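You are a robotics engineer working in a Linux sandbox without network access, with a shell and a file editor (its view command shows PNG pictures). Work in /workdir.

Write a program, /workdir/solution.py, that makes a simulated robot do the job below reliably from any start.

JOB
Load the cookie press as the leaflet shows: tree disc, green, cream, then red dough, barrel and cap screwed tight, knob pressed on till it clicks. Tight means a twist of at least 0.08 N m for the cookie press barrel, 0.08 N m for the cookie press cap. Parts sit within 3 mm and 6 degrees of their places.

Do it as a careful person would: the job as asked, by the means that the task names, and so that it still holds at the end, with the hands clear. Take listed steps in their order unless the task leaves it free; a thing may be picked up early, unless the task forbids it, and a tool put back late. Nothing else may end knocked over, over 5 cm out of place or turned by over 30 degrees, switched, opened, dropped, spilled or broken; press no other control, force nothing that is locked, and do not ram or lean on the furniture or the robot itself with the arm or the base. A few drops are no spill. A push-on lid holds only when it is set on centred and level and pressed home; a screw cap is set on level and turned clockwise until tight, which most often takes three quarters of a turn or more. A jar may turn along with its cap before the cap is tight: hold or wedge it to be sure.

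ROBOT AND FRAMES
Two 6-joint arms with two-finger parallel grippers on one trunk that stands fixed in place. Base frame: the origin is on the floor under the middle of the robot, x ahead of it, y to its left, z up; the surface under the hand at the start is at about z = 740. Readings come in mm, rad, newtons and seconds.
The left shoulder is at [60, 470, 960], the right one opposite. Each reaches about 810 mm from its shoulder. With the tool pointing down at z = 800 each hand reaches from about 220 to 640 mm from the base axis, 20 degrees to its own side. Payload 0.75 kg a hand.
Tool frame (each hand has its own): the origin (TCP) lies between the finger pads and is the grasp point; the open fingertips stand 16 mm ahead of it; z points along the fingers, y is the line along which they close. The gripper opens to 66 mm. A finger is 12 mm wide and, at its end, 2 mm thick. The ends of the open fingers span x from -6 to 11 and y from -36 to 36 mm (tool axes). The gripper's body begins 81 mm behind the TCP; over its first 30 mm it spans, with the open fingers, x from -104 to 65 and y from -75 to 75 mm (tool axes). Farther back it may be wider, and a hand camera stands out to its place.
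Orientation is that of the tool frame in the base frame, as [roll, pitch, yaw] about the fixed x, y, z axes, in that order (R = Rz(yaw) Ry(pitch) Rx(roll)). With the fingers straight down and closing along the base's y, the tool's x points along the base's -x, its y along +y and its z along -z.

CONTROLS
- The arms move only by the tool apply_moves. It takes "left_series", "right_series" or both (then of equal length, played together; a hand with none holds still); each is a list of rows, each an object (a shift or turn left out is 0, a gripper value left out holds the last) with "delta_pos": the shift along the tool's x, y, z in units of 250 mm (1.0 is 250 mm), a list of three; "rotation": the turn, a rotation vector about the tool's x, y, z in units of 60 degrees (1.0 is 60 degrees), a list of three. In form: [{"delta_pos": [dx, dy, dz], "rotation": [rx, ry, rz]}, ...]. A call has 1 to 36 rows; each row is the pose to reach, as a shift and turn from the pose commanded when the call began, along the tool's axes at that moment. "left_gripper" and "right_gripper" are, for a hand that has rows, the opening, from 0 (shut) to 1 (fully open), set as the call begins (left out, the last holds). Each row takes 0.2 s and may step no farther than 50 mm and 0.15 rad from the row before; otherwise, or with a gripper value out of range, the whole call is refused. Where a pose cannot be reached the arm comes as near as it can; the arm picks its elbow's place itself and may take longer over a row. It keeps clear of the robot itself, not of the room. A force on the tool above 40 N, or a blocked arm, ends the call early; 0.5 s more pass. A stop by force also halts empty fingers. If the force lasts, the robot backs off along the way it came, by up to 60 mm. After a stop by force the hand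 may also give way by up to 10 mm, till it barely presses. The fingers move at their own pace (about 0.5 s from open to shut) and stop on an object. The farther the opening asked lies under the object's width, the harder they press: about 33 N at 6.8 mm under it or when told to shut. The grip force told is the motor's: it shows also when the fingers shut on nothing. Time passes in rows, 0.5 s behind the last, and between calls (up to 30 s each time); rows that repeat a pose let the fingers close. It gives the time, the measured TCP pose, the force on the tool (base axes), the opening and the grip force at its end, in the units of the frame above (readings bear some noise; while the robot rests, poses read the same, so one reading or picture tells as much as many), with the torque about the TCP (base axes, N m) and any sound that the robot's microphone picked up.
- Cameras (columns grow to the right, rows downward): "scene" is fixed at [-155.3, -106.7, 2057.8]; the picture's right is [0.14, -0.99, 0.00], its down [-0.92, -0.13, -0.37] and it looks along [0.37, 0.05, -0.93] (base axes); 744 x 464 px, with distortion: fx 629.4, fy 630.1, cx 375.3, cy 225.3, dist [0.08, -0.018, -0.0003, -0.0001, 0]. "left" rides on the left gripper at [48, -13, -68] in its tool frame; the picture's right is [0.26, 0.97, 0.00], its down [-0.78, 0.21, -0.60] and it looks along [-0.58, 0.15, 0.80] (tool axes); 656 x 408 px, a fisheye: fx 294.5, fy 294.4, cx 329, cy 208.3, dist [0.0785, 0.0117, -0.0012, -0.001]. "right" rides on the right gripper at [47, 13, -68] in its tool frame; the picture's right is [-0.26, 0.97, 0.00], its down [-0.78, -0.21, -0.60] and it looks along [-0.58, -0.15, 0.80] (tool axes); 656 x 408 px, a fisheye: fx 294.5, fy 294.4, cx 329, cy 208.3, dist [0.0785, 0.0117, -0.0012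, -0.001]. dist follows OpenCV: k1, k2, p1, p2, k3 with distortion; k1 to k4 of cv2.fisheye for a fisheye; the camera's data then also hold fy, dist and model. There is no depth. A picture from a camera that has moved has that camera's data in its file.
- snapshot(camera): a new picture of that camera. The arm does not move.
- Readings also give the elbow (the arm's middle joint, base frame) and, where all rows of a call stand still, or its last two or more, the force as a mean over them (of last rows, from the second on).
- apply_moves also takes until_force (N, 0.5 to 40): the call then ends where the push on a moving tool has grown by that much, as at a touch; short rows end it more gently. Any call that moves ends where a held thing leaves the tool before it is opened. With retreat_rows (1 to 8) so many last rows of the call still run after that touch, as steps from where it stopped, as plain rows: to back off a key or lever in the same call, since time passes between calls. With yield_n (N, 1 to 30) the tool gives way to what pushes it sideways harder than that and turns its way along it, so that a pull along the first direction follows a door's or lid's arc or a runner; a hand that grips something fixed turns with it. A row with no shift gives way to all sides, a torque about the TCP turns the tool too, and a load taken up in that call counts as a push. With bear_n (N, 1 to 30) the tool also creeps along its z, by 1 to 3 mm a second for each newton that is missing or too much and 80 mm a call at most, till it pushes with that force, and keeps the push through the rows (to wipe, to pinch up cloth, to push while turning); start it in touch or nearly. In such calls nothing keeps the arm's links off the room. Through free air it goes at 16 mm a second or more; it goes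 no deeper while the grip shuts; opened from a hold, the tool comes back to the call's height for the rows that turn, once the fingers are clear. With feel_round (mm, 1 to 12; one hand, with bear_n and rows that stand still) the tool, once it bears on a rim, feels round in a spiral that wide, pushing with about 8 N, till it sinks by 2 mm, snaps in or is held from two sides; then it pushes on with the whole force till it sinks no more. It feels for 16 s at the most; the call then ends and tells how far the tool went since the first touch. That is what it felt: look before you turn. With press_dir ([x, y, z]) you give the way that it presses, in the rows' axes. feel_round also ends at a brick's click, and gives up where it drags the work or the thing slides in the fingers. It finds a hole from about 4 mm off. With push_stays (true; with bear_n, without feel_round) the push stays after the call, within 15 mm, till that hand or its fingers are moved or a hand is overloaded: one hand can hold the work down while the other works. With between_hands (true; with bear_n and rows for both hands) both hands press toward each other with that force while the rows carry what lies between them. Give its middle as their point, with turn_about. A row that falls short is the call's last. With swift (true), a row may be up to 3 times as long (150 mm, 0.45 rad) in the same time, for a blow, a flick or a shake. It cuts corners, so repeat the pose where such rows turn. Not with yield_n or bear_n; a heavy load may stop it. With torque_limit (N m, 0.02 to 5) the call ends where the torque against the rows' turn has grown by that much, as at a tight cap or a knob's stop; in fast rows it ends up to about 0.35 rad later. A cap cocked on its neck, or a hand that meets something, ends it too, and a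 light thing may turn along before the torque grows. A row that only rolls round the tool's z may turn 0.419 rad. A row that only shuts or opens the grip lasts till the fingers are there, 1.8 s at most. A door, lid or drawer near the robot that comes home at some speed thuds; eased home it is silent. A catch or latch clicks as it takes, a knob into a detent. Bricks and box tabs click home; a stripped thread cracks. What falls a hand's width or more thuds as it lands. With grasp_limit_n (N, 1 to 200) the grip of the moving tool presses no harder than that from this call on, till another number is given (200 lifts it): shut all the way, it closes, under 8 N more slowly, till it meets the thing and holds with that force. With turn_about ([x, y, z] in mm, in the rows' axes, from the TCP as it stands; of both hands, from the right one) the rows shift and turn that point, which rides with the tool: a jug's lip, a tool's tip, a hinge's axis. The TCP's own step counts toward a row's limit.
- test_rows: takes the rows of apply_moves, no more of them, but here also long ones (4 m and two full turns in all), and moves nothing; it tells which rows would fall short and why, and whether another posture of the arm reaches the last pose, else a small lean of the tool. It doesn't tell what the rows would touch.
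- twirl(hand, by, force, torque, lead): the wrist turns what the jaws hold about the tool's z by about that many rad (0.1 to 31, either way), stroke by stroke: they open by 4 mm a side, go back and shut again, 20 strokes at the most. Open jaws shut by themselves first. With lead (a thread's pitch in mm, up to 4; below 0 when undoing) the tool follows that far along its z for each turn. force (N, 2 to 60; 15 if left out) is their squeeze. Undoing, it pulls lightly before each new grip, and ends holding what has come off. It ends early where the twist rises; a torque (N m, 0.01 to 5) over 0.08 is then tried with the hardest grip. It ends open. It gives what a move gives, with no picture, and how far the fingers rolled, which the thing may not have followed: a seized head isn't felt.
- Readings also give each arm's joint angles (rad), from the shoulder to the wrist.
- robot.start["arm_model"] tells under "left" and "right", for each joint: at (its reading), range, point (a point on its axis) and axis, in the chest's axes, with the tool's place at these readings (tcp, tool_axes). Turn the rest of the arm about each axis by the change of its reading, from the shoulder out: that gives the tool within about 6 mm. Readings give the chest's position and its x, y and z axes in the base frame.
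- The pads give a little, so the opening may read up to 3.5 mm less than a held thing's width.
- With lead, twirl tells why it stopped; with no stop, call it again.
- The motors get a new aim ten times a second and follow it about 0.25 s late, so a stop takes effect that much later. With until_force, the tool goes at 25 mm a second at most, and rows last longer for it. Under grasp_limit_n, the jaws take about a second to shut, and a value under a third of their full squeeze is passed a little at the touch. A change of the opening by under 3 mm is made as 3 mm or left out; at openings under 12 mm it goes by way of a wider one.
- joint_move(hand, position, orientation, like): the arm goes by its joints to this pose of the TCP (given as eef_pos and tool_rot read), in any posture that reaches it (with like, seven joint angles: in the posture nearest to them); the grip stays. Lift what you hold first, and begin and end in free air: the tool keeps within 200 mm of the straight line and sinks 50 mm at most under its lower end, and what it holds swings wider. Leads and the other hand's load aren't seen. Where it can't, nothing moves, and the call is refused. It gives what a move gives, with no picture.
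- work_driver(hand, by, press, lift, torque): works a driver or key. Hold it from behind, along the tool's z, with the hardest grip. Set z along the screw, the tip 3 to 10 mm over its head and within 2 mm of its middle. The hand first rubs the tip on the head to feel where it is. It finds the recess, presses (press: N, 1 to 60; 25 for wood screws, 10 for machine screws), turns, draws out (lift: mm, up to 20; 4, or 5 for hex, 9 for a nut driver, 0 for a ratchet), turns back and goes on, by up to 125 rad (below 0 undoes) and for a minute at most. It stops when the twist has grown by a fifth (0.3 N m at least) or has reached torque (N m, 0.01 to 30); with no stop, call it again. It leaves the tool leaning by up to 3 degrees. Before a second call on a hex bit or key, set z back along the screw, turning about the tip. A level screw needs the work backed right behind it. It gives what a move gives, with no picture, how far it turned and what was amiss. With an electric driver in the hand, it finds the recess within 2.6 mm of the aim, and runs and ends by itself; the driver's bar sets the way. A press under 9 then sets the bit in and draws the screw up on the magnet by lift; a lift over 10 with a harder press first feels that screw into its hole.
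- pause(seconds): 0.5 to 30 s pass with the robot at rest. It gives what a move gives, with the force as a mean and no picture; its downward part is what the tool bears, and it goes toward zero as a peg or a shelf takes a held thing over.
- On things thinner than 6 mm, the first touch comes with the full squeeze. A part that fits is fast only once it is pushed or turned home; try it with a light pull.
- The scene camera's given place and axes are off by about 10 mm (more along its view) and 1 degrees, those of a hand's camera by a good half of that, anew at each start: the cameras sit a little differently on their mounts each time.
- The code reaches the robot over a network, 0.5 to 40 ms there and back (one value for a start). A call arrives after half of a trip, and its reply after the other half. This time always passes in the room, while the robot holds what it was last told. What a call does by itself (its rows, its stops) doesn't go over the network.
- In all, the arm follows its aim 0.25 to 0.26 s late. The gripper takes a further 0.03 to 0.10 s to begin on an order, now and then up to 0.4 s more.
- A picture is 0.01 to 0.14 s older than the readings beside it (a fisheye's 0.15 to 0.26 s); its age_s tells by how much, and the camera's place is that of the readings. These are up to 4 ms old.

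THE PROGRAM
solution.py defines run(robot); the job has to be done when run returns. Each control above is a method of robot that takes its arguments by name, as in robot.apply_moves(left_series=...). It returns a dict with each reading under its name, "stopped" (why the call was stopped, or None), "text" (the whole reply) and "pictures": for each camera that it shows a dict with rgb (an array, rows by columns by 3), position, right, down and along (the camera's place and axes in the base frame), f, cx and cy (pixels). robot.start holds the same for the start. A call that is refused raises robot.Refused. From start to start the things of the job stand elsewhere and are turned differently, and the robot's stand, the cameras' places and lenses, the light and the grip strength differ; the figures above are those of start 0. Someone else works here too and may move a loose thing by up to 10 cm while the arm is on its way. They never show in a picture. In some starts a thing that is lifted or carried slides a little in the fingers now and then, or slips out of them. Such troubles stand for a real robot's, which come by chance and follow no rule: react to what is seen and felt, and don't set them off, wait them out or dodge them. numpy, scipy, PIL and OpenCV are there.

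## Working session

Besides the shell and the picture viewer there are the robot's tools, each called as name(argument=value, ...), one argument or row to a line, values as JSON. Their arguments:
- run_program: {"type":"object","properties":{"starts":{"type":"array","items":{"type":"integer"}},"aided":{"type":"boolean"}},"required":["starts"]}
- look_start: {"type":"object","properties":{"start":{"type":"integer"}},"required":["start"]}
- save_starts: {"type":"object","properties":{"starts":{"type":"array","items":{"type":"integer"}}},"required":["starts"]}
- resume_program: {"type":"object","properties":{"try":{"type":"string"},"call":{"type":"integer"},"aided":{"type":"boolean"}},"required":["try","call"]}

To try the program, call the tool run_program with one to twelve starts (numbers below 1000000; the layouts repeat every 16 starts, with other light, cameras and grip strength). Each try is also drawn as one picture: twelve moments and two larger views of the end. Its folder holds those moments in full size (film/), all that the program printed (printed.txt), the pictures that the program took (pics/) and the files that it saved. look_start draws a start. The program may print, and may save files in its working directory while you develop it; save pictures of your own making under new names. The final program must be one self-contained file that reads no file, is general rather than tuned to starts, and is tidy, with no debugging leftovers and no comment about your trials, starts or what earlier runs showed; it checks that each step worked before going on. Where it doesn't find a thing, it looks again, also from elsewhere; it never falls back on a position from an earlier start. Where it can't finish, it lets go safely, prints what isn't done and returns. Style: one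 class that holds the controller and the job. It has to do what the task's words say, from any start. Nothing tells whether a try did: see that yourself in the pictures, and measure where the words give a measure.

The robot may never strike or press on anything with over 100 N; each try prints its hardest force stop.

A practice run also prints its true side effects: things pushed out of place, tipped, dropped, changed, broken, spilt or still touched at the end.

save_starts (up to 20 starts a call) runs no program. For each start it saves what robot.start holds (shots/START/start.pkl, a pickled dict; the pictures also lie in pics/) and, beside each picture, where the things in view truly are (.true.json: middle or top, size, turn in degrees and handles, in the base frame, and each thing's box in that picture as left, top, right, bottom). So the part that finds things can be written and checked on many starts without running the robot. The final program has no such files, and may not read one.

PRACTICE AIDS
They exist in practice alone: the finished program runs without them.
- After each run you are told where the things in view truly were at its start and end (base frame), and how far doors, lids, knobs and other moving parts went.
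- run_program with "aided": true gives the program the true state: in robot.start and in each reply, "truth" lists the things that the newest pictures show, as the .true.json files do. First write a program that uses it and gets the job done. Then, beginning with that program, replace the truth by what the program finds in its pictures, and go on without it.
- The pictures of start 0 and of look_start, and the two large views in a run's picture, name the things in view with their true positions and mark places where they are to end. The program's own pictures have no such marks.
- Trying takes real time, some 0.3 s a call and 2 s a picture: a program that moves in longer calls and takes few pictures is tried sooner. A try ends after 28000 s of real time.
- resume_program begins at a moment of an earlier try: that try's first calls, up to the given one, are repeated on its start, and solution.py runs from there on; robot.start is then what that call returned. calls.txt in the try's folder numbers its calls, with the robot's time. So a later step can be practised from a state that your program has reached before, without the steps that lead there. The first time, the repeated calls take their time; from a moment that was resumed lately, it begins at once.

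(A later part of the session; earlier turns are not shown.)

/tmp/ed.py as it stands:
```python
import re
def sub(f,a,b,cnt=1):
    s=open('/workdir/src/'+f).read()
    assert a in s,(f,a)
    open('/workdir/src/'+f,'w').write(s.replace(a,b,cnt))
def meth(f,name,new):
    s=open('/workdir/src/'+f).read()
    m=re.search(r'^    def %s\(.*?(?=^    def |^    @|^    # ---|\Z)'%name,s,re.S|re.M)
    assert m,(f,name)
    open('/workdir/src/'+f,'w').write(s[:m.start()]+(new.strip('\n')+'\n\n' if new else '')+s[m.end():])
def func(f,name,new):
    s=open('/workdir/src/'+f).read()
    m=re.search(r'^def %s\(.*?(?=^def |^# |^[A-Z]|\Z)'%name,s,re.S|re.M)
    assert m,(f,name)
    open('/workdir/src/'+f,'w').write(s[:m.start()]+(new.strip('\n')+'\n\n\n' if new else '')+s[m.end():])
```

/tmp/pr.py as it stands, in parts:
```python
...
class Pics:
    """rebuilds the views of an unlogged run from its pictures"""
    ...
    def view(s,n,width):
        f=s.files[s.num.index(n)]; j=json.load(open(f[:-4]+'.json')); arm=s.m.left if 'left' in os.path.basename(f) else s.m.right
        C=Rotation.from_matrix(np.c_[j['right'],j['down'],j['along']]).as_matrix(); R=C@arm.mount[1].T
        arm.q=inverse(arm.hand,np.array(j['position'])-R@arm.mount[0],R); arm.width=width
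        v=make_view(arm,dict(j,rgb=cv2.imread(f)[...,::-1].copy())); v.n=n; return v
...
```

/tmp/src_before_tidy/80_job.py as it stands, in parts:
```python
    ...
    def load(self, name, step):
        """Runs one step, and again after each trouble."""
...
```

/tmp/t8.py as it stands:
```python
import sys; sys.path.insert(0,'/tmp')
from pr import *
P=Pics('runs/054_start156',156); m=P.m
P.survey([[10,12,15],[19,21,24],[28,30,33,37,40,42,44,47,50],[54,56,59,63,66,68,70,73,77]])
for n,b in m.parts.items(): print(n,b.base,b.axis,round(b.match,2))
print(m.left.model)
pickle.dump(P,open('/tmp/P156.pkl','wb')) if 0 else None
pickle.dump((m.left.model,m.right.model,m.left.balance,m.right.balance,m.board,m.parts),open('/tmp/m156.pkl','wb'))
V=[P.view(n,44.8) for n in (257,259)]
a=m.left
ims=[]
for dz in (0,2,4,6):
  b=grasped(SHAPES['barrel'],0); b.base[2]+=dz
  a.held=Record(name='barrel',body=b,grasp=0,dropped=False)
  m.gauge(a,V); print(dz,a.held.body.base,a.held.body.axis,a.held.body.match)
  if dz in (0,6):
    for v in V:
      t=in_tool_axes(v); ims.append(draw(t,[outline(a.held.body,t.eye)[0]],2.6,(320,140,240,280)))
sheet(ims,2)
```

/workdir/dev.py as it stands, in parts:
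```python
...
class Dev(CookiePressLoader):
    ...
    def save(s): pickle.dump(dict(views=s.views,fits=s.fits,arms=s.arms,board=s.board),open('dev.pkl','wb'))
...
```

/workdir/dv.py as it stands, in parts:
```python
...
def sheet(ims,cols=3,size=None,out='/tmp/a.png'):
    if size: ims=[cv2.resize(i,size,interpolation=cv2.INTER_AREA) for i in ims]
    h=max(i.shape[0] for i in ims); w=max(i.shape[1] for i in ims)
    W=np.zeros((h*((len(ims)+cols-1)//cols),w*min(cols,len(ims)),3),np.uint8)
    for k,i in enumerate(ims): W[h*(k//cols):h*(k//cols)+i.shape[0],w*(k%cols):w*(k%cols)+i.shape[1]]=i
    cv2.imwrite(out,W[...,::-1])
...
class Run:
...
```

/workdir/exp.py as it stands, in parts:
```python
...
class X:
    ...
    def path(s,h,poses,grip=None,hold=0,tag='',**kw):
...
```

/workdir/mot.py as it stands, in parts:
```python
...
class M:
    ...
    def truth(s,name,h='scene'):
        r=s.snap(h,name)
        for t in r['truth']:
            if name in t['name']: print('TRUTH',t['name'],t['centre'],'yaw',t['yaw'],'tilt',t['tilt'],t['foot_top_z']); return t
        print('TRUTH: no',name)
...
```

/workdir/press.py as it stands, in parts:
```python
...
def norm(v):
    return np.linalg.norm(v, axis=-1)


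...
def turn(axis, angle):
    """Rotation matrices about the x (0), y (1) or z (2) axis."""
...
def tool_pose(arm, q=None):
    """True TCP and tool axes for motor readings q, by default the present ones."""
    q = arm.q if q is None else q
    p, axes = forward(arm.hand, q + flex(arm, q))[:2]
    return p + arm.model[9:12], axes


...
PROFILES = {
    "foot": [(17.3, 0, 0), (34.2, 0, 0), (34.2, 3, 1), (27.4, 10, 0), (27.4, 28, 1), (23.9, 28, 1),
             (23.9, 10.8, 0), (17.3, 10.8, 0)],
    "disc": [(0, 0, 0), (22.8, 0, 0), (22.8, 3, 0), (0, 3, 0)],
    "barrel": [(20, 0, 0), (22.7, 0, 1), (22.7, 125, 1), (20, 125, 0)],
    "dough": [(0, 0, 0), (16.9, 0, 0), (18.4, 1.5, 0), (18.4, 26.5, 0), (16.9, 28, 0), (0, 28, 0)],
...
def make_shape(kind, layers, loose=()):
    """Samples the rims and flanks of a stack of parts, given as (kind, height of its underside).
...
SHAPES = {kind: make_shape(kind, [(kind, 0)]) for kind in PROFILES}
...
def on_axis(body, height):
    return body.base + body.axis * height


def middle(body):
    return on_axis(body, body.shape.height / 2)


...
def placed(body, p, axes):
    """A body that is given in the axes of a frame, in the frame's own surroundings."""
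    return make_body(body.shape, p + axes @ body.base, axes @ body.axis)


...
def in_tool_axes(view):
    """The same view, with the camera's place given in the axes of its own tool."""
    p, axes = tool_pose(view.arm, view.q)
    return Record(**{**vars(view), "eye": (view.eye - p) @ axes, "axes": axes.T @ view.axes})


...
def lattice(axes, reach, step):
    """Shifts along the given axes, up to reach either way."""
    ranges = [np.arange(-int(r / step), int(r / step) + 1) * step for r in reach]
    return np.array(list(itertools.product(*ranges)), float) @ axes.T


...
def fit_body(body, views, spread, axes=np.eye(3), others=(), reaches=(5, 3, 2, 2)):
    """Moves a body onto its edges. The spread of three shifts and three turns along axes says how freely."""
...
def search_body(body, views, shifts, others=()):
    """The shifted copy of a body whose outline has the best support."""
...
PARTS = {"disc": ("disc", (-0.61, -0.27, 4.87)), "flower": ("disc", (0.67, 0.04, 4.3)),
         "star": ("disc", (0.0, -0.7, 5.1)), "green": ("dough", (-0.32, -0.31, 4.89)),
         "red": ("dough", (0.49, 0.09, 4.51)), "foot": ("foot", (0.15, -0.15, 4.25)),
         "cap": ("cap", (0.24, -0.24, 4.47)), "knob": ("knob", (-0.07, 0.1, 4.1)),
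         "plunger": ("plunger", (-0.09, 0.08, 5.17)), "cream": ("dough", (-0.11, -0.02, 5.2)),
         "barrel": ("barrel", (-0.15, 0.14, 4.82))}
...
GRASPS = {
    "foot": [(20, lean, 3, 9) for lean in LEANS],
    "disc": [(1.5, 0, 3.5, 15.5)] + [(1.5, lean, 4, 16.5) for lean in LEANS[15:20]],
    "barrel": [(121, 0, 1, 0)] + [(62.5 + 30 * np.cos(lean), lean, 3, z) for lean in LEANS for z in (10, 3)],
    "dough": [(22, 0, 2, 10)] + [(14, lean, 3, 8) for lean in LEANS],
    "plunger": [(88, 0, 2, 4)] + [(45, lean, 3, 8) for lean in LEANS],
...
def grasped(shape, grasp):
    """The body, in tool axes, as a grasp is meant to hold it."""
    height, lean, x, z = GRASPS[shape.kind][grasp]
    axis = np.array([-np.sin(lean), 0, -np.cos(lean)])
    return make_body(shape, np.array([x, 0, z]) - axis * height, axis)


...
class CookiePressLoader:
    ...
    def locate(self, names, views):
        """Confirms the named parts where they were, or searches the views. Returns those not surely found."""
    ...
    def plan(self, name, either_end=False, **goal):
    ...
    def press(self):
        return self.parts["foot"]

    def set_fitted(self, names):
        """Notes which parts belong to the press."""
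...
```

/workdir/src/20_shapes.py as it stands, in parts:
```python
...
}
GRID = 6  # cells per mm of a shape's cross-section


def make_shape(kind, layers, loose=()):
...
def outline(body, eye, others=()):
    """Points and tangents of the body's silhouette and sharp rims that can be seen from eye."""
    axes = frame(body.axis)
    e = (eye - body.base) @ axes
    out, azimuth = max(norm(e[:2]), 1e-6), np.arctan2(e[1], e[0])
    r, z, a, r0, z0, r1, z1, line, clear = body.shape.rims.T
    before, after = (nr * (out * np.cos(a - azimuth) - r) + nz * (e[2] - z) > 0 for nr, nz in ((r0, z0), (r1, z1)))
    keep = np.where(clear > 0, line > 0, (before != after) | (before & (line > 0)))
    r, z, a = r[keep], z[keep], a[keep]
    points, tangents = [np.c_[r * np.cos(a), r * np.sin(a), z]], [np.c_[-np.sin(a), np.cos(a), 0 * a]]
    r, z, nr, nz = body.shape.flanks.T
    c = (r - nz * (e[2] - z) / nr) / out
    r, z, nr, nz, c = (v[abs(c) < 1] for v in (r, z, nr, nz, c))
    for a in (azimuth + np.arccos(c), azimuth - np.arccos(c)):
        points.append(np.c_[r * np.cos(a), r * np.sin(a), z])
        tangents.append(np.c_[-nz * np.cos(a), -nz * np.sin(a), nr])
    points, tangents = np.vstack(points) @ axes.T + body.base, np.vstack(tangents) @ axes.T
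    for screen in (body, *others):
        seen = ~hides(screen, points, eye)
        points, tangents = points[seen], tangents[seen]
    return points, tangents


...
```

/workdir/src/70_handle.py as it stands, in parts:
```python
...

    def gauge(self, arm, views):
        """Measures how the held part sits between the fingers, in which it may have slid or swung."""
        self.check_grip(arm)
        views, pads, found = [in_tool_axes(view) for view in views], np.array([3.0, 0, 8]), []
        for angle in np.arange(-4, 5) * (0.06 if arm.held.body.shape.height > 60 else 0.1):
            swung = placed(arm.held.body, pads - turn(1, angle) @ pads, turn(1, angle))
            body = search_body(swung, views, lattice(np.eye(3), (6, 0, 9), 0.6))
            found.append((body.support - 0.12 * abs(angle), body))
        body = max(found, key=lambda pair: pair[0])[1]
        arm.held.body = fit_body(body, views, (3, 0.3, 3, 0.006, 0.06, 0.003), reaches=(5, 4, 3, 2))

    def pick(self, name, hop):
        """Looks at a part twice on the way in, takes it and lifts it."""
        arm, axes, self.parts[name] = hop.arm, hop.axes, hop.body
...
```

View /tmp/a.png

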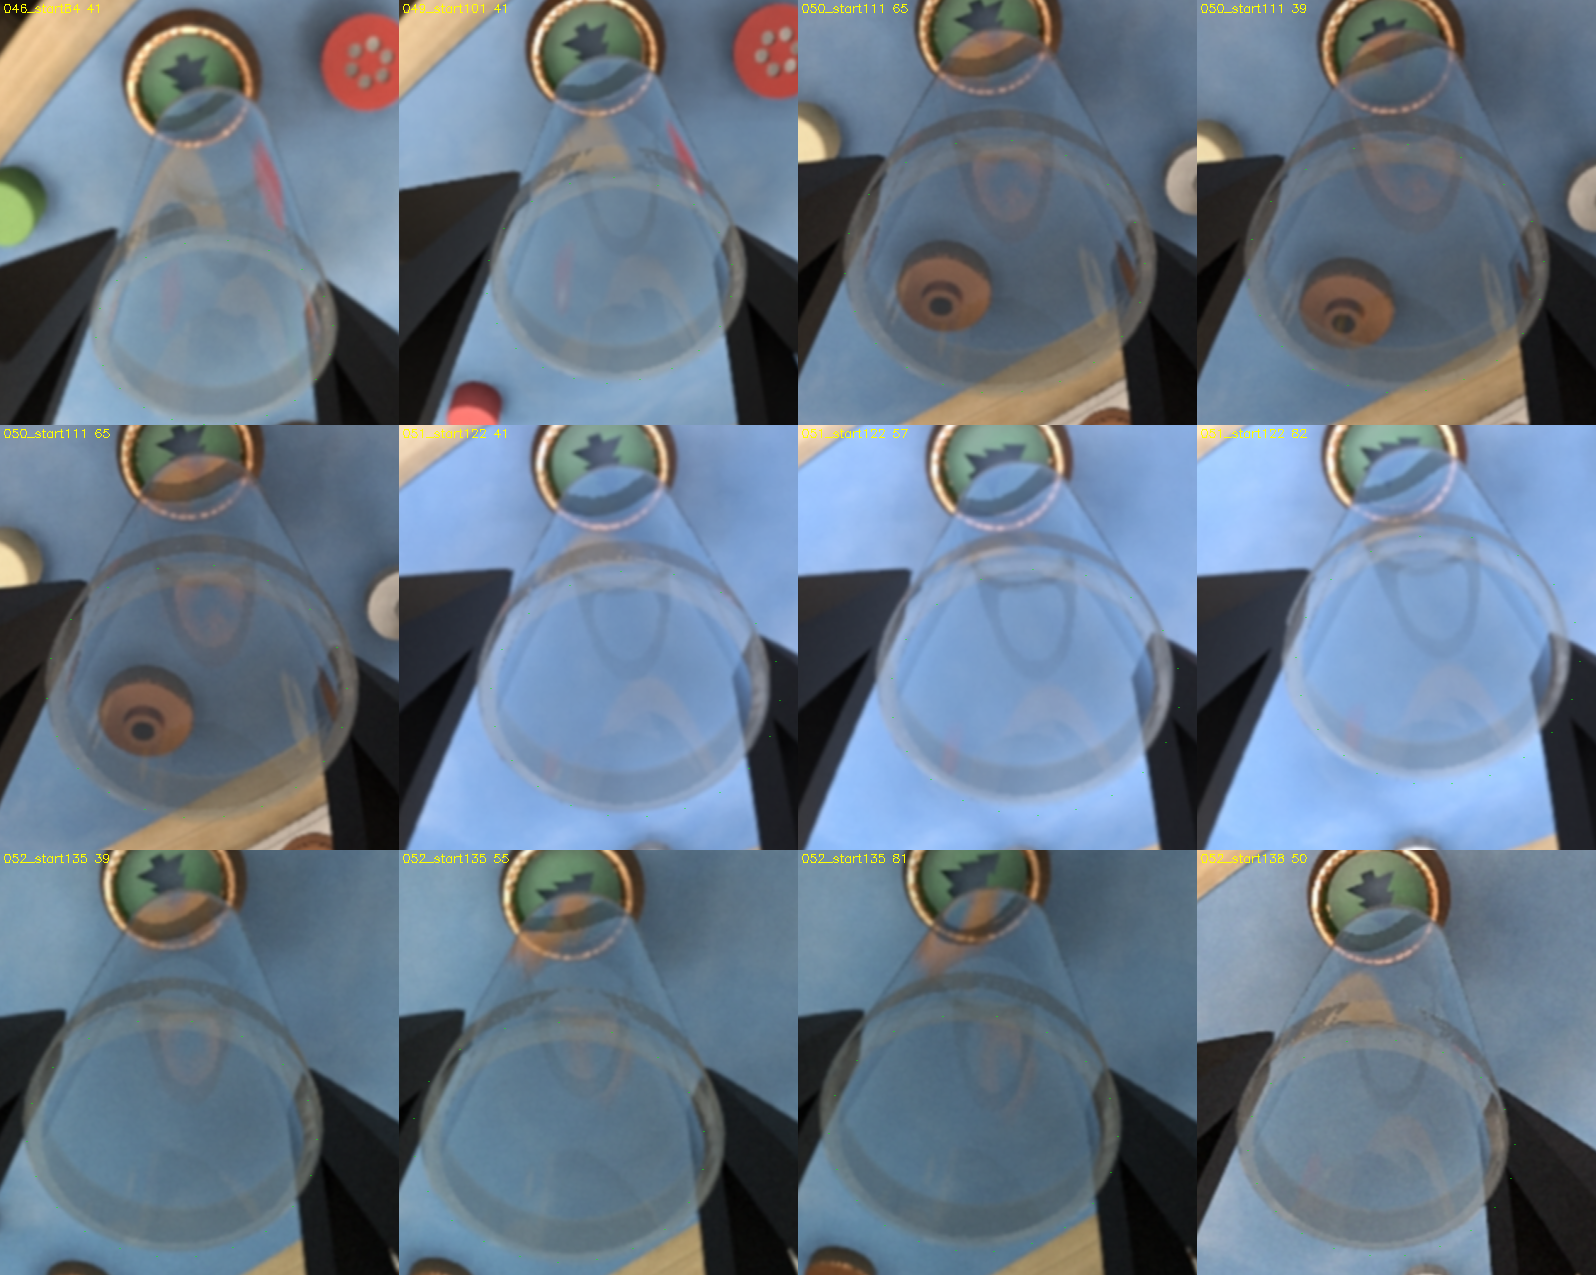

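```bash
cd /workdir; cat >> /tmp/t8.py <<'E'
T=[in_tool_axes(v) for v in V]
for v in T: v.arm=None
D=pickle.load(open('/tmp/gb.pkl','rb'))
if not any('156' in o['d'] for o in D):
    D.append(dict(d='runs/054_start156',views=T,true=np.array([1.5,0,58.5]),tilt=0,up=np.array([0,0,-1.]),res=(a.held.body.base,a.held.body.axis),match=.5))
    pickle.dump(D,open('/tmp/gb.pkl','wb'))
E
./py /tmp/t8.py >/dev/null; cat > /tmp/t10.py <<'E'
import sys; sys.path.insert(0,'/workdir')
from dv import *
import pickle
D=pickle.load(open('/tmp/gb.pkl','rb'))
sel=[o for o in D if len(o['views'])==2]
for o in sel:
    for v in o['views']: v.image=v.image.astype(np.float32); v.edges=None
def shape(prof):
    old=PROFILES['barrel']; PROFILES['barrel']=prof; s=make_shape('barrel',[('barrel',0)]); PROFILES['barrel']=old; return s
VAR={'cur':(SHAPES['barrel'],0,9),
 'inner':(shape([(20,0,0),(22.7,0,1),(22.7,125,1),(20,125,1)]),0,9),
 'both':(shape([(20,0,0),(22.7,0,1),(22.7,115.6,1),(22.7,125,1),(20,125,1)]),0,9),
 'innerW':(shape([(20,0,0),(22.7,0,1),(22.7,125,1),(20,125,1)]),6,13),
 'bothW':(shape([(20,0,0),(22.7,0,1),(22.7,115.6,1),(22.7,125,1),(20,125,1)]),6,13)}
def gauge(start,views,dz,rz):
    pads,found=np.array([3.0,0,8]),[]
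    for angle in np.arange(-4,5)*0.06:
        swung=placed(start,pads-turn(1,angle)@pads,turn(1,angle))
        body=search_body(swung,views,lattice(np.eye(3),(6,0,rz),0.6)+[0,0,dz])
        found.append((body.support-0.12*abs(angle),body))
    body=max(found,key=lambda p:p[0])[1]
    return fit_body(body,views,(3,.3,3,.006,.06,.003),reaches=(5,4,3,2))
for k in sys.argv[1:]:
    sh,dz,rz=VAR[k]; E=[]
    for o in sel:
        b=gauge(grasped(sh,0),o['views'],dz,rz); e=middle(b)-o['true']; lean=np.degrees(np.arctan2(-b.axis[0],-b.axis[2])); E.append([*e,lean,b.match])
        if abs(e[2])>3.5 or abs(e[0])>4.5 or abs(lean)>4: print('  ',k,o['d'][5:],o['views'][0].n,'true',o['true'],'tilt',o['tilt'],'err',e,'lean %.1f m%.2f'%(lean,b.match))
    E=np.array(E); print(k,'median',np.round(np.median(E,0),2).tolist(),'mad',np.round(np.median(abs(E-np.median(E,0)),0),2).tolist()); np.save('/tmp/E_%s.npy'%k,E)
E
(./py /tmp/t10.py cur inner both > /tmp/o1 &  ./py /tmp/t10.py innerW bothW > /tmp/o2; wait); cat /tmp/o1 /tmp/o2
```

```text
   cur 051_start122 57 true [-2.2  2.4 59.4] tilt 0 err [-12.9  -1.9   4.4] lean -14.9 m0.59
   cur 052_start121 65 true [-2.6  0.1 55.4] tilt 2 err [ 1.4 -0.5 11.5] lean -1.0 m0.46
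   cur 052_start135 55 true [-3.8 -1.3 56.4] tilt 2 err [9.5 1.6 8.7] lean 9.7 m0.25
   cur 052_start138 66 true [-0.2  2.9 57.4] tilt 1 err [-14.9  -2.9   8.3] lean -13.7 m0.33
   cur 053_start144 42 true [ 0.2 -1.  74. ] tilt 179 err [ 1.3  0.6 -6.8] lean 0.4 m0.46
   cur 054_start156 257 true [ 1.5  0.  58.5] tilt 0 err [0.6 0.  9.4] lean -0.4 m0.51
cur median [1.71, -0.31, 0.06, -0.23, 0.5] mad [0.63, 0.78, 1.55, 0.2, 0.04]
   inner 051_start122 57 true [-2.2  2.4 59.4] tilt 0 err [-11.8  -2.1   0.2] lean -14.5 m0.47
   inner 052_start138 66 true [-0.2  2.9 57.4] tilt 1 err [-9.6 -2.7 -0. ] lean -13.5 m0.36
   inner 053_start144 42 true [ 0.2 -1.  74. ] tilt 179 err [ 1.3  0.7 -5.2] lean 0.2 m0.45
inner median [1.75, -0.24, -1.23, -0.2, 0.49] mad [0.55, 0.79, 0.56, 0.21, 0.04]
   both 052_start135 55 true [-3.8 -1.3 56.4] tilt 2 err [ 6.7  1.5 -3.1] lean 2.8 m0.28
   both 052_start138 66 true [-0.2  2.9 57.4] tilt 1 err [-11.   -2.4   4.7] lean -13.6 m0.36
   both 053_start144 42 true [ 0.2 -1.  74. ] tilt 179 err [ 1.2  0.6 -5.2] lean 0.3 m0.42
both median [1.79, -0.27, -1.1, -0.18, 0.43] mad [0.6, 0.79, 0.65, 0.21, 0.03]
   innerW 051_start122 57 true [-2.2  2.4 59.4] tilt 0 err [-11.8  -2.1   0.2] lean -14.5 m0.47
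   innerW 052_start138 66 true [-0.2  2.9 57.4] tilt 1 err [-9.6 -2.7 -0. ] lean -13.5 m0.36
innerW median [1.75, -0.24, -1.23, -0.2, 0.5] mad [0.56, 0.79, 0.56, 0.21, 0.04]
   bothW 052_start135 55 true [-3.8 -1.3 56.4] tilt 2 err [ 6.7  1.5 -3.1] lean 2.8 m0.28
   bothW 052_start138 66 true [-0.2  2.9 57.4] tilt 1 err [-11.   -2.4   4.7] lean -13.6 m0.36
bothW median [1.79, -0.27, -1.1, -0.19, 0.43] mad [0.6, 0.79, 0.65, 0.21, 0.03]
```

```bash
cd /workdir; cat > /tmp/t11.py <<'E'
import sys; sys.path.insert(0,'/workdir')
from dv import *
import pickle
D=pickle.load(open('/tmp/gb.pkl','rb'))
def shape(prof):
    old=PROFILES['barrel']; PROFILES['barrel']=prof; s=make_shape('barrel',[('barrel',0)]); PROFILES['barrel']=old; return s
def inner(r): return shape([(r,0,1),(22.7,0,1),(22.7,125,1),(r,125,1)])
VAR={'cur':(SHAPES['barrel'],0,9),'in':(inner(20),0,9),'inW':(inner(20),5,14),'inW2':(inner(20.3),5,14)}
def gauge(start,views,dz,rz,up):
    pads,found=np.array([3.0,0,8]),[]
    for angle in np.arange(-4,5)*0.06:
        swung=placed(start,pads-turn(1,angle)@pads,turn(1,angle))
        body=search_body(swung,views,lattice(np.eye(3),(6,0,rz),0.6)+[0,0,dz])
        found.append((angle,body))
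    out=[]
    for pen in (0.12,0.25,0.4):
        body=max(found,key=lambda p:p[1].support-pen*abs(p[0]))[1]
        out.append(fit_body(body,views,(3,.3,3,.006,.06,.003),reaches=(5,4,3,2)))
    return out
for k in sys.argv[1:]:
    sh,dz,rz=VAR[k]; E=[]
    for o in D:
        views=[Record(**{**vars(v),'image':v.image.astype(np.float32),'edges':None}) for v in o['views']]
        G=[grasped(sh,g) for g in range(len(GRASPS['barrel']))]
        g=0 if len(views)==2 else min(range(len(G)),key=lambda g:norm(G[g].base-o['res'][0])+norm(on_axis(G[g],125)-o['res'][0]-125*o['res'][1]))
        row=[]
        for b in gauge(G[g],views,dz,rz,o['up']):
            t=np.degrees(np.arccos(b.axis@o['up'])); dt=min(abs(t-o['tilt']),abs(180-t-o['tilt']))
            row.append([*(middle(b)-o['true']),dt,b.match,g])
        E.append(row)
    E=np.array(E); np.save('/tmp/E_%s.npy'%k,E)
    for j,pen in enumerate((0.12,0.25,0.4)):
        e=E[:,j]; fit=e[:,5]==0; bad=(norm(e[:,[0,2]])>6)|(e[:,3]>5); worse=(norm(e[:,[0,2]])>10)|(e[:,3]>9)
        print(k,pen,'fit bad',bad[fit].sum(),'/',fit.sum(),'side bad',bad[~fit].sum(),'very',worse[~fit].sum(),'/',(~fit).sum(),'fit z',np.round(np.percentile(e[fit,2],(5,50,95)),1).tolist(),'side',np.round(np.percentile(norm(e[~fit][:,[0,2]]),(50,90)),1).tolist(),flush=True)
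E
(./py /tmp/t11.py cur inW > /tmp/o1 &  ./py /tmp/t11.py in inW2 > /tmp/o2; wait); cat /tmp/o1 /tmp/o2
```

```text
cur 0.12 fit bad 6 / 119 side bad 45 very 30 / 180 fit z [-2.6, -0.0, 3.1] side [3.0, 12.9]
cur 0.25 fit bad 4 / 119 side bad 46 very 29 / 180 fit z [-2.6, -0.2, 3.1] side [3.0, 12.9]
cur 0.4 fit bad 3 / 119 side bad 45 very 29 / 180 fit z [-2.6, -0.0, 3.1] side [3.0, 12.9]
inW 0.12 fit bad 2 / 119 side bad 17 very 10 / 180 fit z [-2.3, -1.2, 0.4] side [2.6, 4.6]
inW 0.25 fit bad 2 / 119 side bad 17 very 9 / 180 fit z [-2.5, -1.2, 0.2] side [2.6, 4.6]
inW 0.4 fit bad 1 / 119 side bad 17 very 8 / 180 fit z [-2.5, -1.2, 0.2] side [2.6, 4.6]
in 0.12 fit bad 2 / 119 side bad 40 very 21 / 180 fit z [-2.5, -1.2, 0.4] side [3.0, 10.6]
in 0.25 fit bad 2 / 119 side bad 40 very 22 / 180 fit z [-2.6, -1.2, 0.3] side [3.0, 11.1]
in 0.4 fit bad 1 / 119 side bad 40 very 22 / 180 fit z [-2.6, -1.2, 0.3] side [3.0, 11.1]
inW2 0.12 fit bad 2 / 119 side bad 18 very 13 / 180 fit z [-2.3, -0.8, 0.9] side [2.6, 4.9]
inW2 0.25 fit bad 2 / 119 side bad 19 very 13 / 180 fit z [-2.3, -0.9, 0.8] side [2.6, 4.9]
inW2 0.4 fit bad 1 / 119 side bad 18 very 12 / 180 fit z [-2.3, -0.9, 0.8] side [2.6, 4.9]
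```

```bash
cd /workdir; sed -n '246,502p' runs/054_start156/calls.txt | awk '{printf "%s", ($4=="snapshot"?"S":($4=="joint_move"?"J":"."))} END{print ""}'; cat > /tmp/t12.py <<'E'
import sys; sys.path.insert(0,'/tmp')
from pr import *
P=Pics('runs/054_start156',156); m=P.m
m.left.model,m.right.model,m.left.balance,m.right.balance,m.board,m.parts=pickle.load(open('/tmp/m156.pkl','rb'))
m.parts['foot'].base[:2]=[336.8,-16]; m.set_fitted(['disc']); del m.parts['barrel']
i=P.num.index(285)
print(P.num[i:])
ims=[cv2.resize(cv2.imread(P.files[k])[...,::-1],(164,102),interpolation=cv2.INTER_AREA) for k in range(i,len(P.num))]
for im,n in zip(ims,P.num[i:]): cv2.putText(im,str(n),(2,12),0,.45,(255,255,0))
sheet(ims,9)
E
./py /tmp/t12.py
```

```text
.S.S.S..S..S.S.S.S..S..S.S.S..S..S.S.S.S..S..S.S.S..S..S.S.S..S.S..S.S..S..S.S.S..S..S..S.S.S..S..S.S.S.S.S..S.S.S.S.S.S.S..S..S.S..S..S.S.S.S..S..S.S.S..S..S.S.S..S..S..S.S.S..S..S.S.S.S..S..S.S.S..S..S.S.S.S..S..S.S.S..S..S.S.S..S.S..S.S..S..S.S.S..S..S..
[285, 287, 289, 292, 296, 298, 300, 302, 305, 309, 311, 313, 316, 320, 322, 324, 326, 329, 333, 335, 337, 340, 343, 345, 348, 351, 353, 356, 358, 362, 365, 367, 369, 372, 376, 379, 381, 383, 386, 390, 392, 394, 396, 398, 401, 403, 405, 407, 410, 412, 414, 417, 420, 422, 426, 429, 431, 433, 435, 438, 441, 443, 446, 449, 452, 454, 456, 459, 463, 466, 468, 470, 473, 476, 478, 480, 483, 486, 489, 491, 493, 496, 499, 501, 504, 506, 509, 512, 514, 516, 519, 523, 525, 527, 530, 532, 535, 537, 540, 543, 546, 548, 551, 554]
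```

View /tmp/a.png

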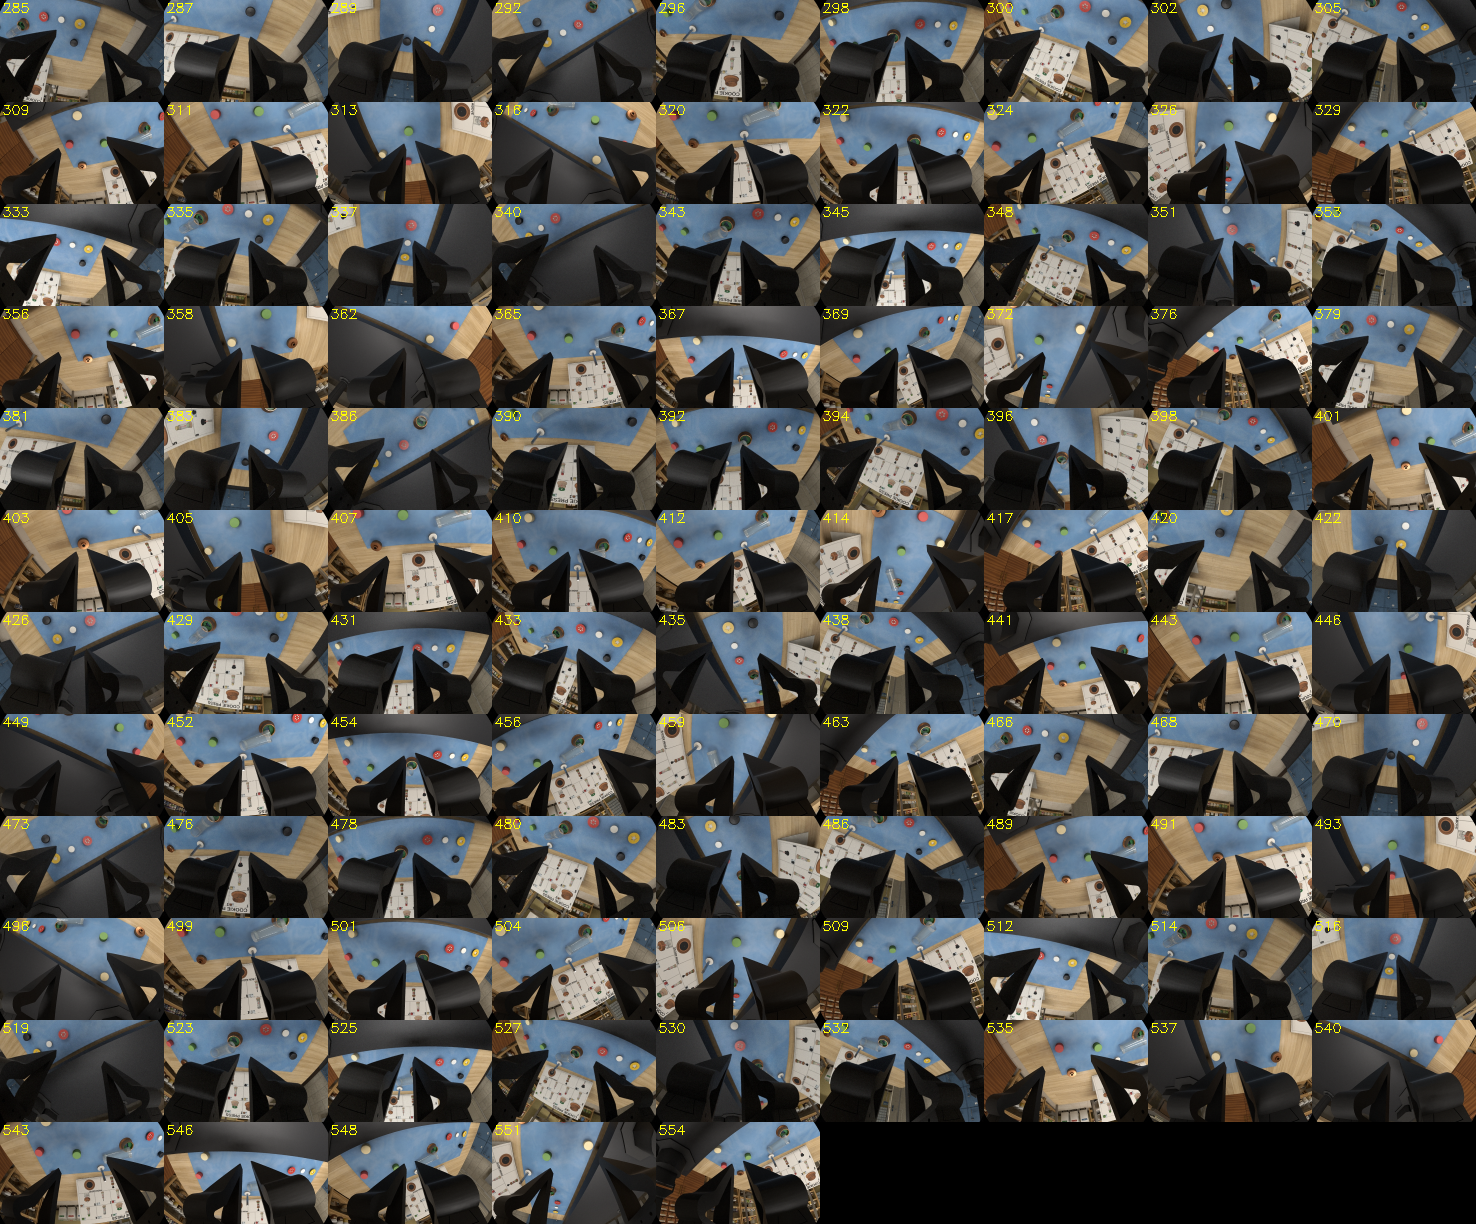

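```bash
cd /workdir; cat > /tmp/t12.py <<'E'
import sys; sys.path.insert(0,'/tmp')
from pr import *
P=Pics('runs/054_start156',156); m=P.m
def reset(fitted):
    m.left.model,m.right.model,m.left.balance,m.right.balance,m.board,m.parts=pickle.load(open('/tmp/m156.pkl','rb'))
    m.parts['foot'].base[:2]=[336.8,-16]; del m.parts['barrel']; m.set_fitted(fitted)
G=[[285,287,289,292,296,298,300,302,305],[309,311,313,316,320,322,324,326,329],[333,335,337,340,343,345,348,351,353],[356,358,362,365,367,369,372,376]]
for fitted in (['disc','barrel'],['disc']):
  for gs in (G[:2],G[2:]):
    reset(fitted)
    V=[P.view(n,65.9 if i%3==0 else 14) for g in gs for i,n in enumerate(g)]
    t=time.time(); un=m.locate([n for n in PARTS if n not in m.fitted],V)
    print(fitted,'unsure',un,[(n,middle(m.parts[n]),np.round(m.parts[n].axis,2).tolist(),round(m.parts[n].match,2)) for n in ('foot','barrel') if n in m.parts],'%.0fs'%(time.time()-t))
    if 'barrel' in m.parts:
        try: h=m.plan('barrel',True,fitter=m.left); print(h.arm.hand,h.grasp,np.degrees(GRASPS['barrel'][h.grasp][1]),h.place and h.place.base)
        except Exception as e: print(repr(e))
E
./py /tmp/t12.py
```

```text
['disc', 'barrel'] unsure [] [('foot', array([337.2, -15.7, 818.5]), [0.0, -0.0, 1.0], np.float64(0.45))] 2s
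['disc', 'barrel'] unsure [] [('foot', array([336.9, -15.5, 819.7]), [0.0, 0.0, 1.0], np.float64(0.54))] 2s
['disc'] unsure [] [('foot', array([337.1, -15.7, 763. ]), [0.0, -0.0, 1.0], np.float64(0.7)), ('barrel', array([366.5, -64.2, 774.3]), [-0.53, 0.85, 0.0], np.float64(0.43))] 14s
left 23 -59.99999999999999 [469.9 217.  750. ]
['disc'] unsure [] [('foot', array([336.9, -15.5, 764.1]), [0.0, 0.0, 1.0], np.float64(0.7)), ('barrel', array([368.3, -63.1, 773.2]), [-0.53, 0.85, 0.01], np.float64(0.37))] 25s
left 23 -59.99999999999999 [469.9 217.  750. ]
```

```bash
cd /workdir; cat > /tmp/t13.py <<'E'
import sys; sys.path.insert(0,'/workdir')
from dv import *
import pickle,glob
def gauge(start,views,dz,rz,pen):
    pads,found=np.array([3.0,0,8]),[]
    for angle in np.arange(-4,5)*(0.06 if start.shape.height>60 else 0.1):
        swung=placed(start,pads-turn(1,angle)@pads,turn(1,angle))
        body=search_body(swung,views,lattice(np.eye(3),(6,0,rz),0.6)+[0,0,dz])
        found.append((body.support-pen*abs(angle),body))
    return fit_body(max(found,key=lambda p:p[0])[1],views,(3,.3,3,.006,.06,.003),reaches=(5,4,3,2))
out=[]
for d in sorted(sum([glob.glob('runs/%s_*'%k) for k in sys.argv[1:]],[])):
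    R=Run(d)
    for c in R.r.calls:
        if isinstance(c[2],dict) and not any('board' in k for k in R.r.truth): R.r.see(c[2])
    tb=[t for k,t in R.r.truth.items() if 'board' in k][0]
    tom=lambda p: turn(2,R.board[2]-np.radians(tb['yaw']+90))@(np.array(p,float)-np.r_[tb['centre'][:2],0])+np.r_[R.board[:2],0]
    for f in R.fits:
        sh=f['body'].shape
        if f['who'].startswith('gauge') and sh.kind!='barrel':
            V=[R.view(n) for n in f['views']]; p,A=tool_pose(V[-1].arm,V[-1].q); res=f['result']
            names={'dough':['green','cream','red'],'press':['barrel']}.get(sh.kind,[sh.kind])
            T=[A.T@(tom(V[-1].truth[n]['centre'])-p) for n in names if n in V[-1].truth]
            if not T: continue
            true=min(T,key=norm); views=[in_tool_axes(v) for v in V]
            if norm(true)>120: continue
            G=[grasped(sh,g) for g in range(len(GRASPS[sh.kind]))]
            g=0 if len(views)==2 else min(range(len(G)),key=lambda g:norm(G[g].base-res.base)+norm(G[g].axis-res.axis)*100)
            row=[]
            for b in (res,gauge(G[g],views,0,9,.12),gauge(G[g],views,5,14,.12),gauge(G[g],views,5,14,.3)):
                row.append(np.r_[(on_axis(b,76.5) if sh.kind=='press' else middle(b))-true,np.degrees(np.arcsin(b.axis[0]))])
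            out.append((d,sh.kind,len(views),V[0].n,np.array(row)))
pickle.dump(out,open('/tmp/g_%s.pkl'%sys.argv[1],'wb'))
E
(./py /tmp/t13.py 050 052 &  ./py /tmp/t13.py 051 053; wait); ./py - <<'E'
import pickle,numpy as np
np.set_printoptions(precision=1,suppress=True,linewidth=200)
O=pickle.load(open('/tmp/g_050.pkl','rb'))+pickle.load(open('/tmp/g_051.pkl','rb'))
for k in sorted({o[1] for o in O}):
    E=np.array([o[4] for o in O if o[1]==k]); e=np.linalg.norm(E[:,:,[0,2]],axis=2)
    print(k,len(E),'bad>4.5',(e>4.5).sum(0),'>8',(e>8).sum(0),'p90',np.percentile(e,90,axis=0))
for o in O:
    e=np.linalg.norm(o[4][:,[0,2]],axis=1)
    if e.max()>4.5 and np.ptp(e)>2: print(o[0][5:],o[1],o[2],o[3],e,o[4][:,3])
E
```

```text
cap 60 bad>4.5 [0 0 0 0] >8 [0 0 0 0] p90 [2.6 2.6 2.6 2.6]
disc 46 bad>4.5 [0 0 0 0] >8 [0 0 0 0] p90 [2.8 2.9 2.8 2.8]
dough 165 bad>4.5 [6 6 8 8] >8 [1 1 1 1] p90 [3.7 3.8 3.9 3.9]
foot 32 bad>4.5 [0 0 0 0] >8 [0 0 0 0] p90 [2.2 2.4 2.4 2.4]
knob 92 bad>4.5 [2 2 2 2] >8 [0 0 0 0] p90 [2.7 2.7 2.7 2.7]
plunger 70 bad>4.5 [2 3 2 2] >8 [0 0 0 0] p90 [4.  4.  3.9 4. ]
press 47 bad>4.5 [ 7 12  6  4] >8 [4 5 4 3] p90 [6.5 7.9 6.2 4.3]
050_start109 press 1 60 [ 3.8  6.1 12.4 12.4] [17.  16.4 20.3 20.3]
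050_start110 press 1 48 [5.5 5.5 5.3 2.8] [17.4 17.4 17.3 20.4]
050_start115 press 1 44 [4.7 4.7 2.1 2.1] [-43.4 -43.4 -39.6 -39.6]
050_start118 dough 1 118 [ 8.2 10.8 12.6  8.7] [ 0.4 11.5 16.7  0.5]
052_start133 press 1 50 [10.1  7.6  7.6  7.6] [30.2 29.9 29.9 29.9]
052_start137 press 1 80 [ 2.5  2.4 15.4 15.4] [20.6 20.6 20.1 20.1]
052_start138 press 1 124 [11.9  3.3  3.3  3.3] [0.5 0.2 0.2 0.2]
052_start142 press 1 48 [1.8 6.1 3.6 3.6] [19.9 17.  16.7 16.7]
051_start123 press 1 45 [0.9 4.7 2.4 2.4] [16.5 16.9 20.2 20.2]
051_start128 press 1 73 [14.  14.   0.8  0.8] [-0.5 -0.5 -0.3 -0.3]
053_start143 press 1 45 [1.4 8.4 8.4 1.9] [-20.4 -16.4 -16.4 -18.9]
053_start144 press 1 118 [7.9 9.2 0.6 0.6] [-0.4 -0.5  0.1  0.1]
053_start148 press 1 47 [ 1.6 13.   2.5  2.5] [10.1  9.7 10.1 10.1]
```

```bash
cd /workdir; cp -r src /tmp/src_054; cat > /tmp/e1.py <<'E'
import sys; sys.path.insert(0,'/tmp')
from ed import *
sub('20_shapes.py','''    keep = np.where(clear > 0, line > 0, (before != after) | (before & (line > 0)))
''','''    close = np.hypot(out, e[2] - z) < CLOSE_UP
    keep = np.where(clear > 0, (line > 0) | close, (before != after) | (before & (line > 0)))
''')
sub('20_shapes.py','''GRID = 6  # cells per mm of a shape's cross-section
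''','''GRID = 6  # cells per mm of a shape's cross-section
CLOSE_UP = 105.0  # from nearer than this, the clear barrel's inner rim shows apart from its outer one
''')
meth('70_handle.py','gauge','''    def gauge(self, arm, views):
        """Measures how the held part sits between the fingers, in which it may have slid or swung."""
        self.check_grip(arm)
        views, pads, found = [in_tool_axes(view) for view in views], np.array([3.0, 0, 8]), []
        step, toll, farther = (0.06, 0.3, 5.0) if arm.held.body.shape.height > 60 else (0.1, 0.12, 0.0)
        shifts = lattice(np.eye(3), (6, 0, 9 + farther), 0.6) + [0, 0, farther]
        for angle in np.arange(-4, 5) * step:
            swung = placed(arm.held.body, pads - turn(1, angle) @ pads, turn(1, angle))
            body = search_body(swung, views, shifts)
            found.append((body.support - toll * abs(angle), body))
        body = max(found, key=lambda pair: pair[0])[1]
        arm.held.body = fit_body(body, views, (3, 0.3, 3, 0.006, 0.06, 0.003), reaches=(5, 4, 3, 2))
''')
E
python3 /tmp/e1.py; python3 build.py; cat > /tmp/t14.py <<'E'
import sys; sys.path.insert(0,'/workdir')
from dv import *
import pickle
D=pickle.load(open('/tmp/gb.pkl','rb')); sh=SHAPES['barrel']
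press.in_tool_axes=lambda v:v
class M(CookiePressLoader):
    def __init__(s): pass
    def check_grip(s,a): pass
for k in sys.argv[1:]:
    press.CLOSE_UP=float(k); E=[]
    for o in D:
        views=[Record(**{**vars(v),'image':v.image.astype(np.float32),'edges':None}) for v in o['views']]
        G=[grasped(sh,g) for g in range(len(GRASPS['barrel']))]
        g=0 if len(views)==2 else min(range(len(G)),key=lambda g:norm(G[g].base-o['res'][0])+norm(on_axis(G[g],125)-o['res'][0]-125*o['res'][1]))
        a=Record(held=Record(body=G[g])); M().gauge(a,views); b=a.held.body
        t=np.degrees(np.arccos(b.axis@o['up'])); dt=min(abs(t-o['tilt']),abs(180-t-o['tilt']))
        E.append([*(middle(b)-o['true']),dt,b.match,g])
    e=np.array(E); fit=e[:,5]==0; bad=(norm(e[:,[0,2]])>6)|(e[:,3]>5); worse=(norm(e[:,[0,2]])>10)|(e[:,3]>9)
    print(k,'fit bad',bad[fit].sum(),'/',fit.sum(),'side bad',bad[~fit].sum(),'very',worse[~fit].sum(),'/',(~fit).sum(),'fit z',np.round(np.percentile(e[fit,2],(5,50,95)),1).tolist(),'side',np.round(np.percentile(norm(e[~fit][:,[0,2]]),(50,90)),1).tolist(),flush=True)
    if k=='105':
        for o,r,w in zip(D,e,bad):
            if w: print('   ',o['d'][5:],o['views'][0].n,'lean %.0f'%np.degrees(GRASPS['barrel'][int(r[5])][1]),'true',o['true'],'tilt',o['tilt'],'err',r[:4],'m%.2f'%r[4])
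E
(./py /tmp/t14.py 105 0 > /tmp/o1 &  ./py /tmp/t14.py 130 999 > /tmp/o2; wait); cat /tmp/o1 /tmp/o2
```

```text
1900 lines
105 fit bad 0 / 119 side bad 16 very 10 / 180 fit z [-2.3, -1.2, 0.2] side [2.6, 4.9]
    046_start95 36 lean 60 true [12.7 -1.1 18.7] tilt 4 err [9.6 0.9 2.7 3.2] m0.51
    049_start104 62 lean -50 true [-10.4  -0.5  31.5] tilt 0 err [-2.8  0.6 -4.9  5.4] m0.48
    049_start105 54 lean 50 true [21.1 -1.2 17.5] tilt 1 err [-5.6  0.9  4.7  3.8] m0.39
    050_start106 45 lean 170 true [-2.8  3.2 65.2] tilt 178 err [ -3.   -2.8 -17.5   4.4] m0.26
    050_start109 51 lean 40 true [32.4 -1.9 33.9] tilt 5 err [-10.1   1.9   7.2   4.4] m0.40
    050_start116 38 lean 40 true [11.6 -2.9 35.7] tilt 18 err [-0.3  2.9  3.7  8.3] m0.19
    050_start119 52 lean 60 true [44.2 -1.3 34.6] tilt 3 err [-31.    1.4 -18.6   0.8] m0.32
    050_start119 53 lean 60 true [34.3  1.1 33.6] tilt 3 err [-12.1  -1.4  -0.3   0.8] m0.30
    050_start119 54 lean 50 true [30.5 -1.6 30.3] tilt 2 err [-12.5   2.    3.3   3.7] m0.19
    051_start128 46 lean 180 true [-1.3  1.2 73.7] tilt 180 err [  1.3  -0.9 -15.    0.4] m0.44
    052_start121 62 lean 50 true [16.3 -0.6 25.6] tilt 2 err [ 3.   0.3 13.1  1.3] m0.32
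    052_start135 43 lean 180 true [-7.9 -2.5 58.2] tilt 178 err [ 5.3  2.3 -6.3  1.9] m0.29
    052_start137 71 lean 90 true [ 6.   0.  12.4] tilt 4 err [ 0.9 -0.5  1.3  6. ] m0.41
    052_start138 47 lean -40 true [-7.9 -2.8  7.5] tilt 175 err [-7.4  2.6  3.8  1. ] m0.33
    052_start142 39 lean 60 true [11.5 -0.4 18.2] tilt 2 err [9.3 0.3 5.3 2.3] m0.38
    053_start148 38 lean 50 true [15.2 -1.4 25.1] tilt 2 err [10.1  1.2  5.5  1.4] m0.46
0 fit bad 5 / 119 side bad 23 very 13 / 180 fit z [-2.5, -0.1, 3.3] side [2.6, 6.1]
130 fit bad 0 / 119 side bad 16 very 9 / 180 fit z [-2.3, -1.2, 0.2] side [2.6, 4.8]
999 fit bad 2 / 119 side bad 17 very 9 / 180 fit z [-2.5, -1.2, 0.2] side [2.6, 4.6]
```

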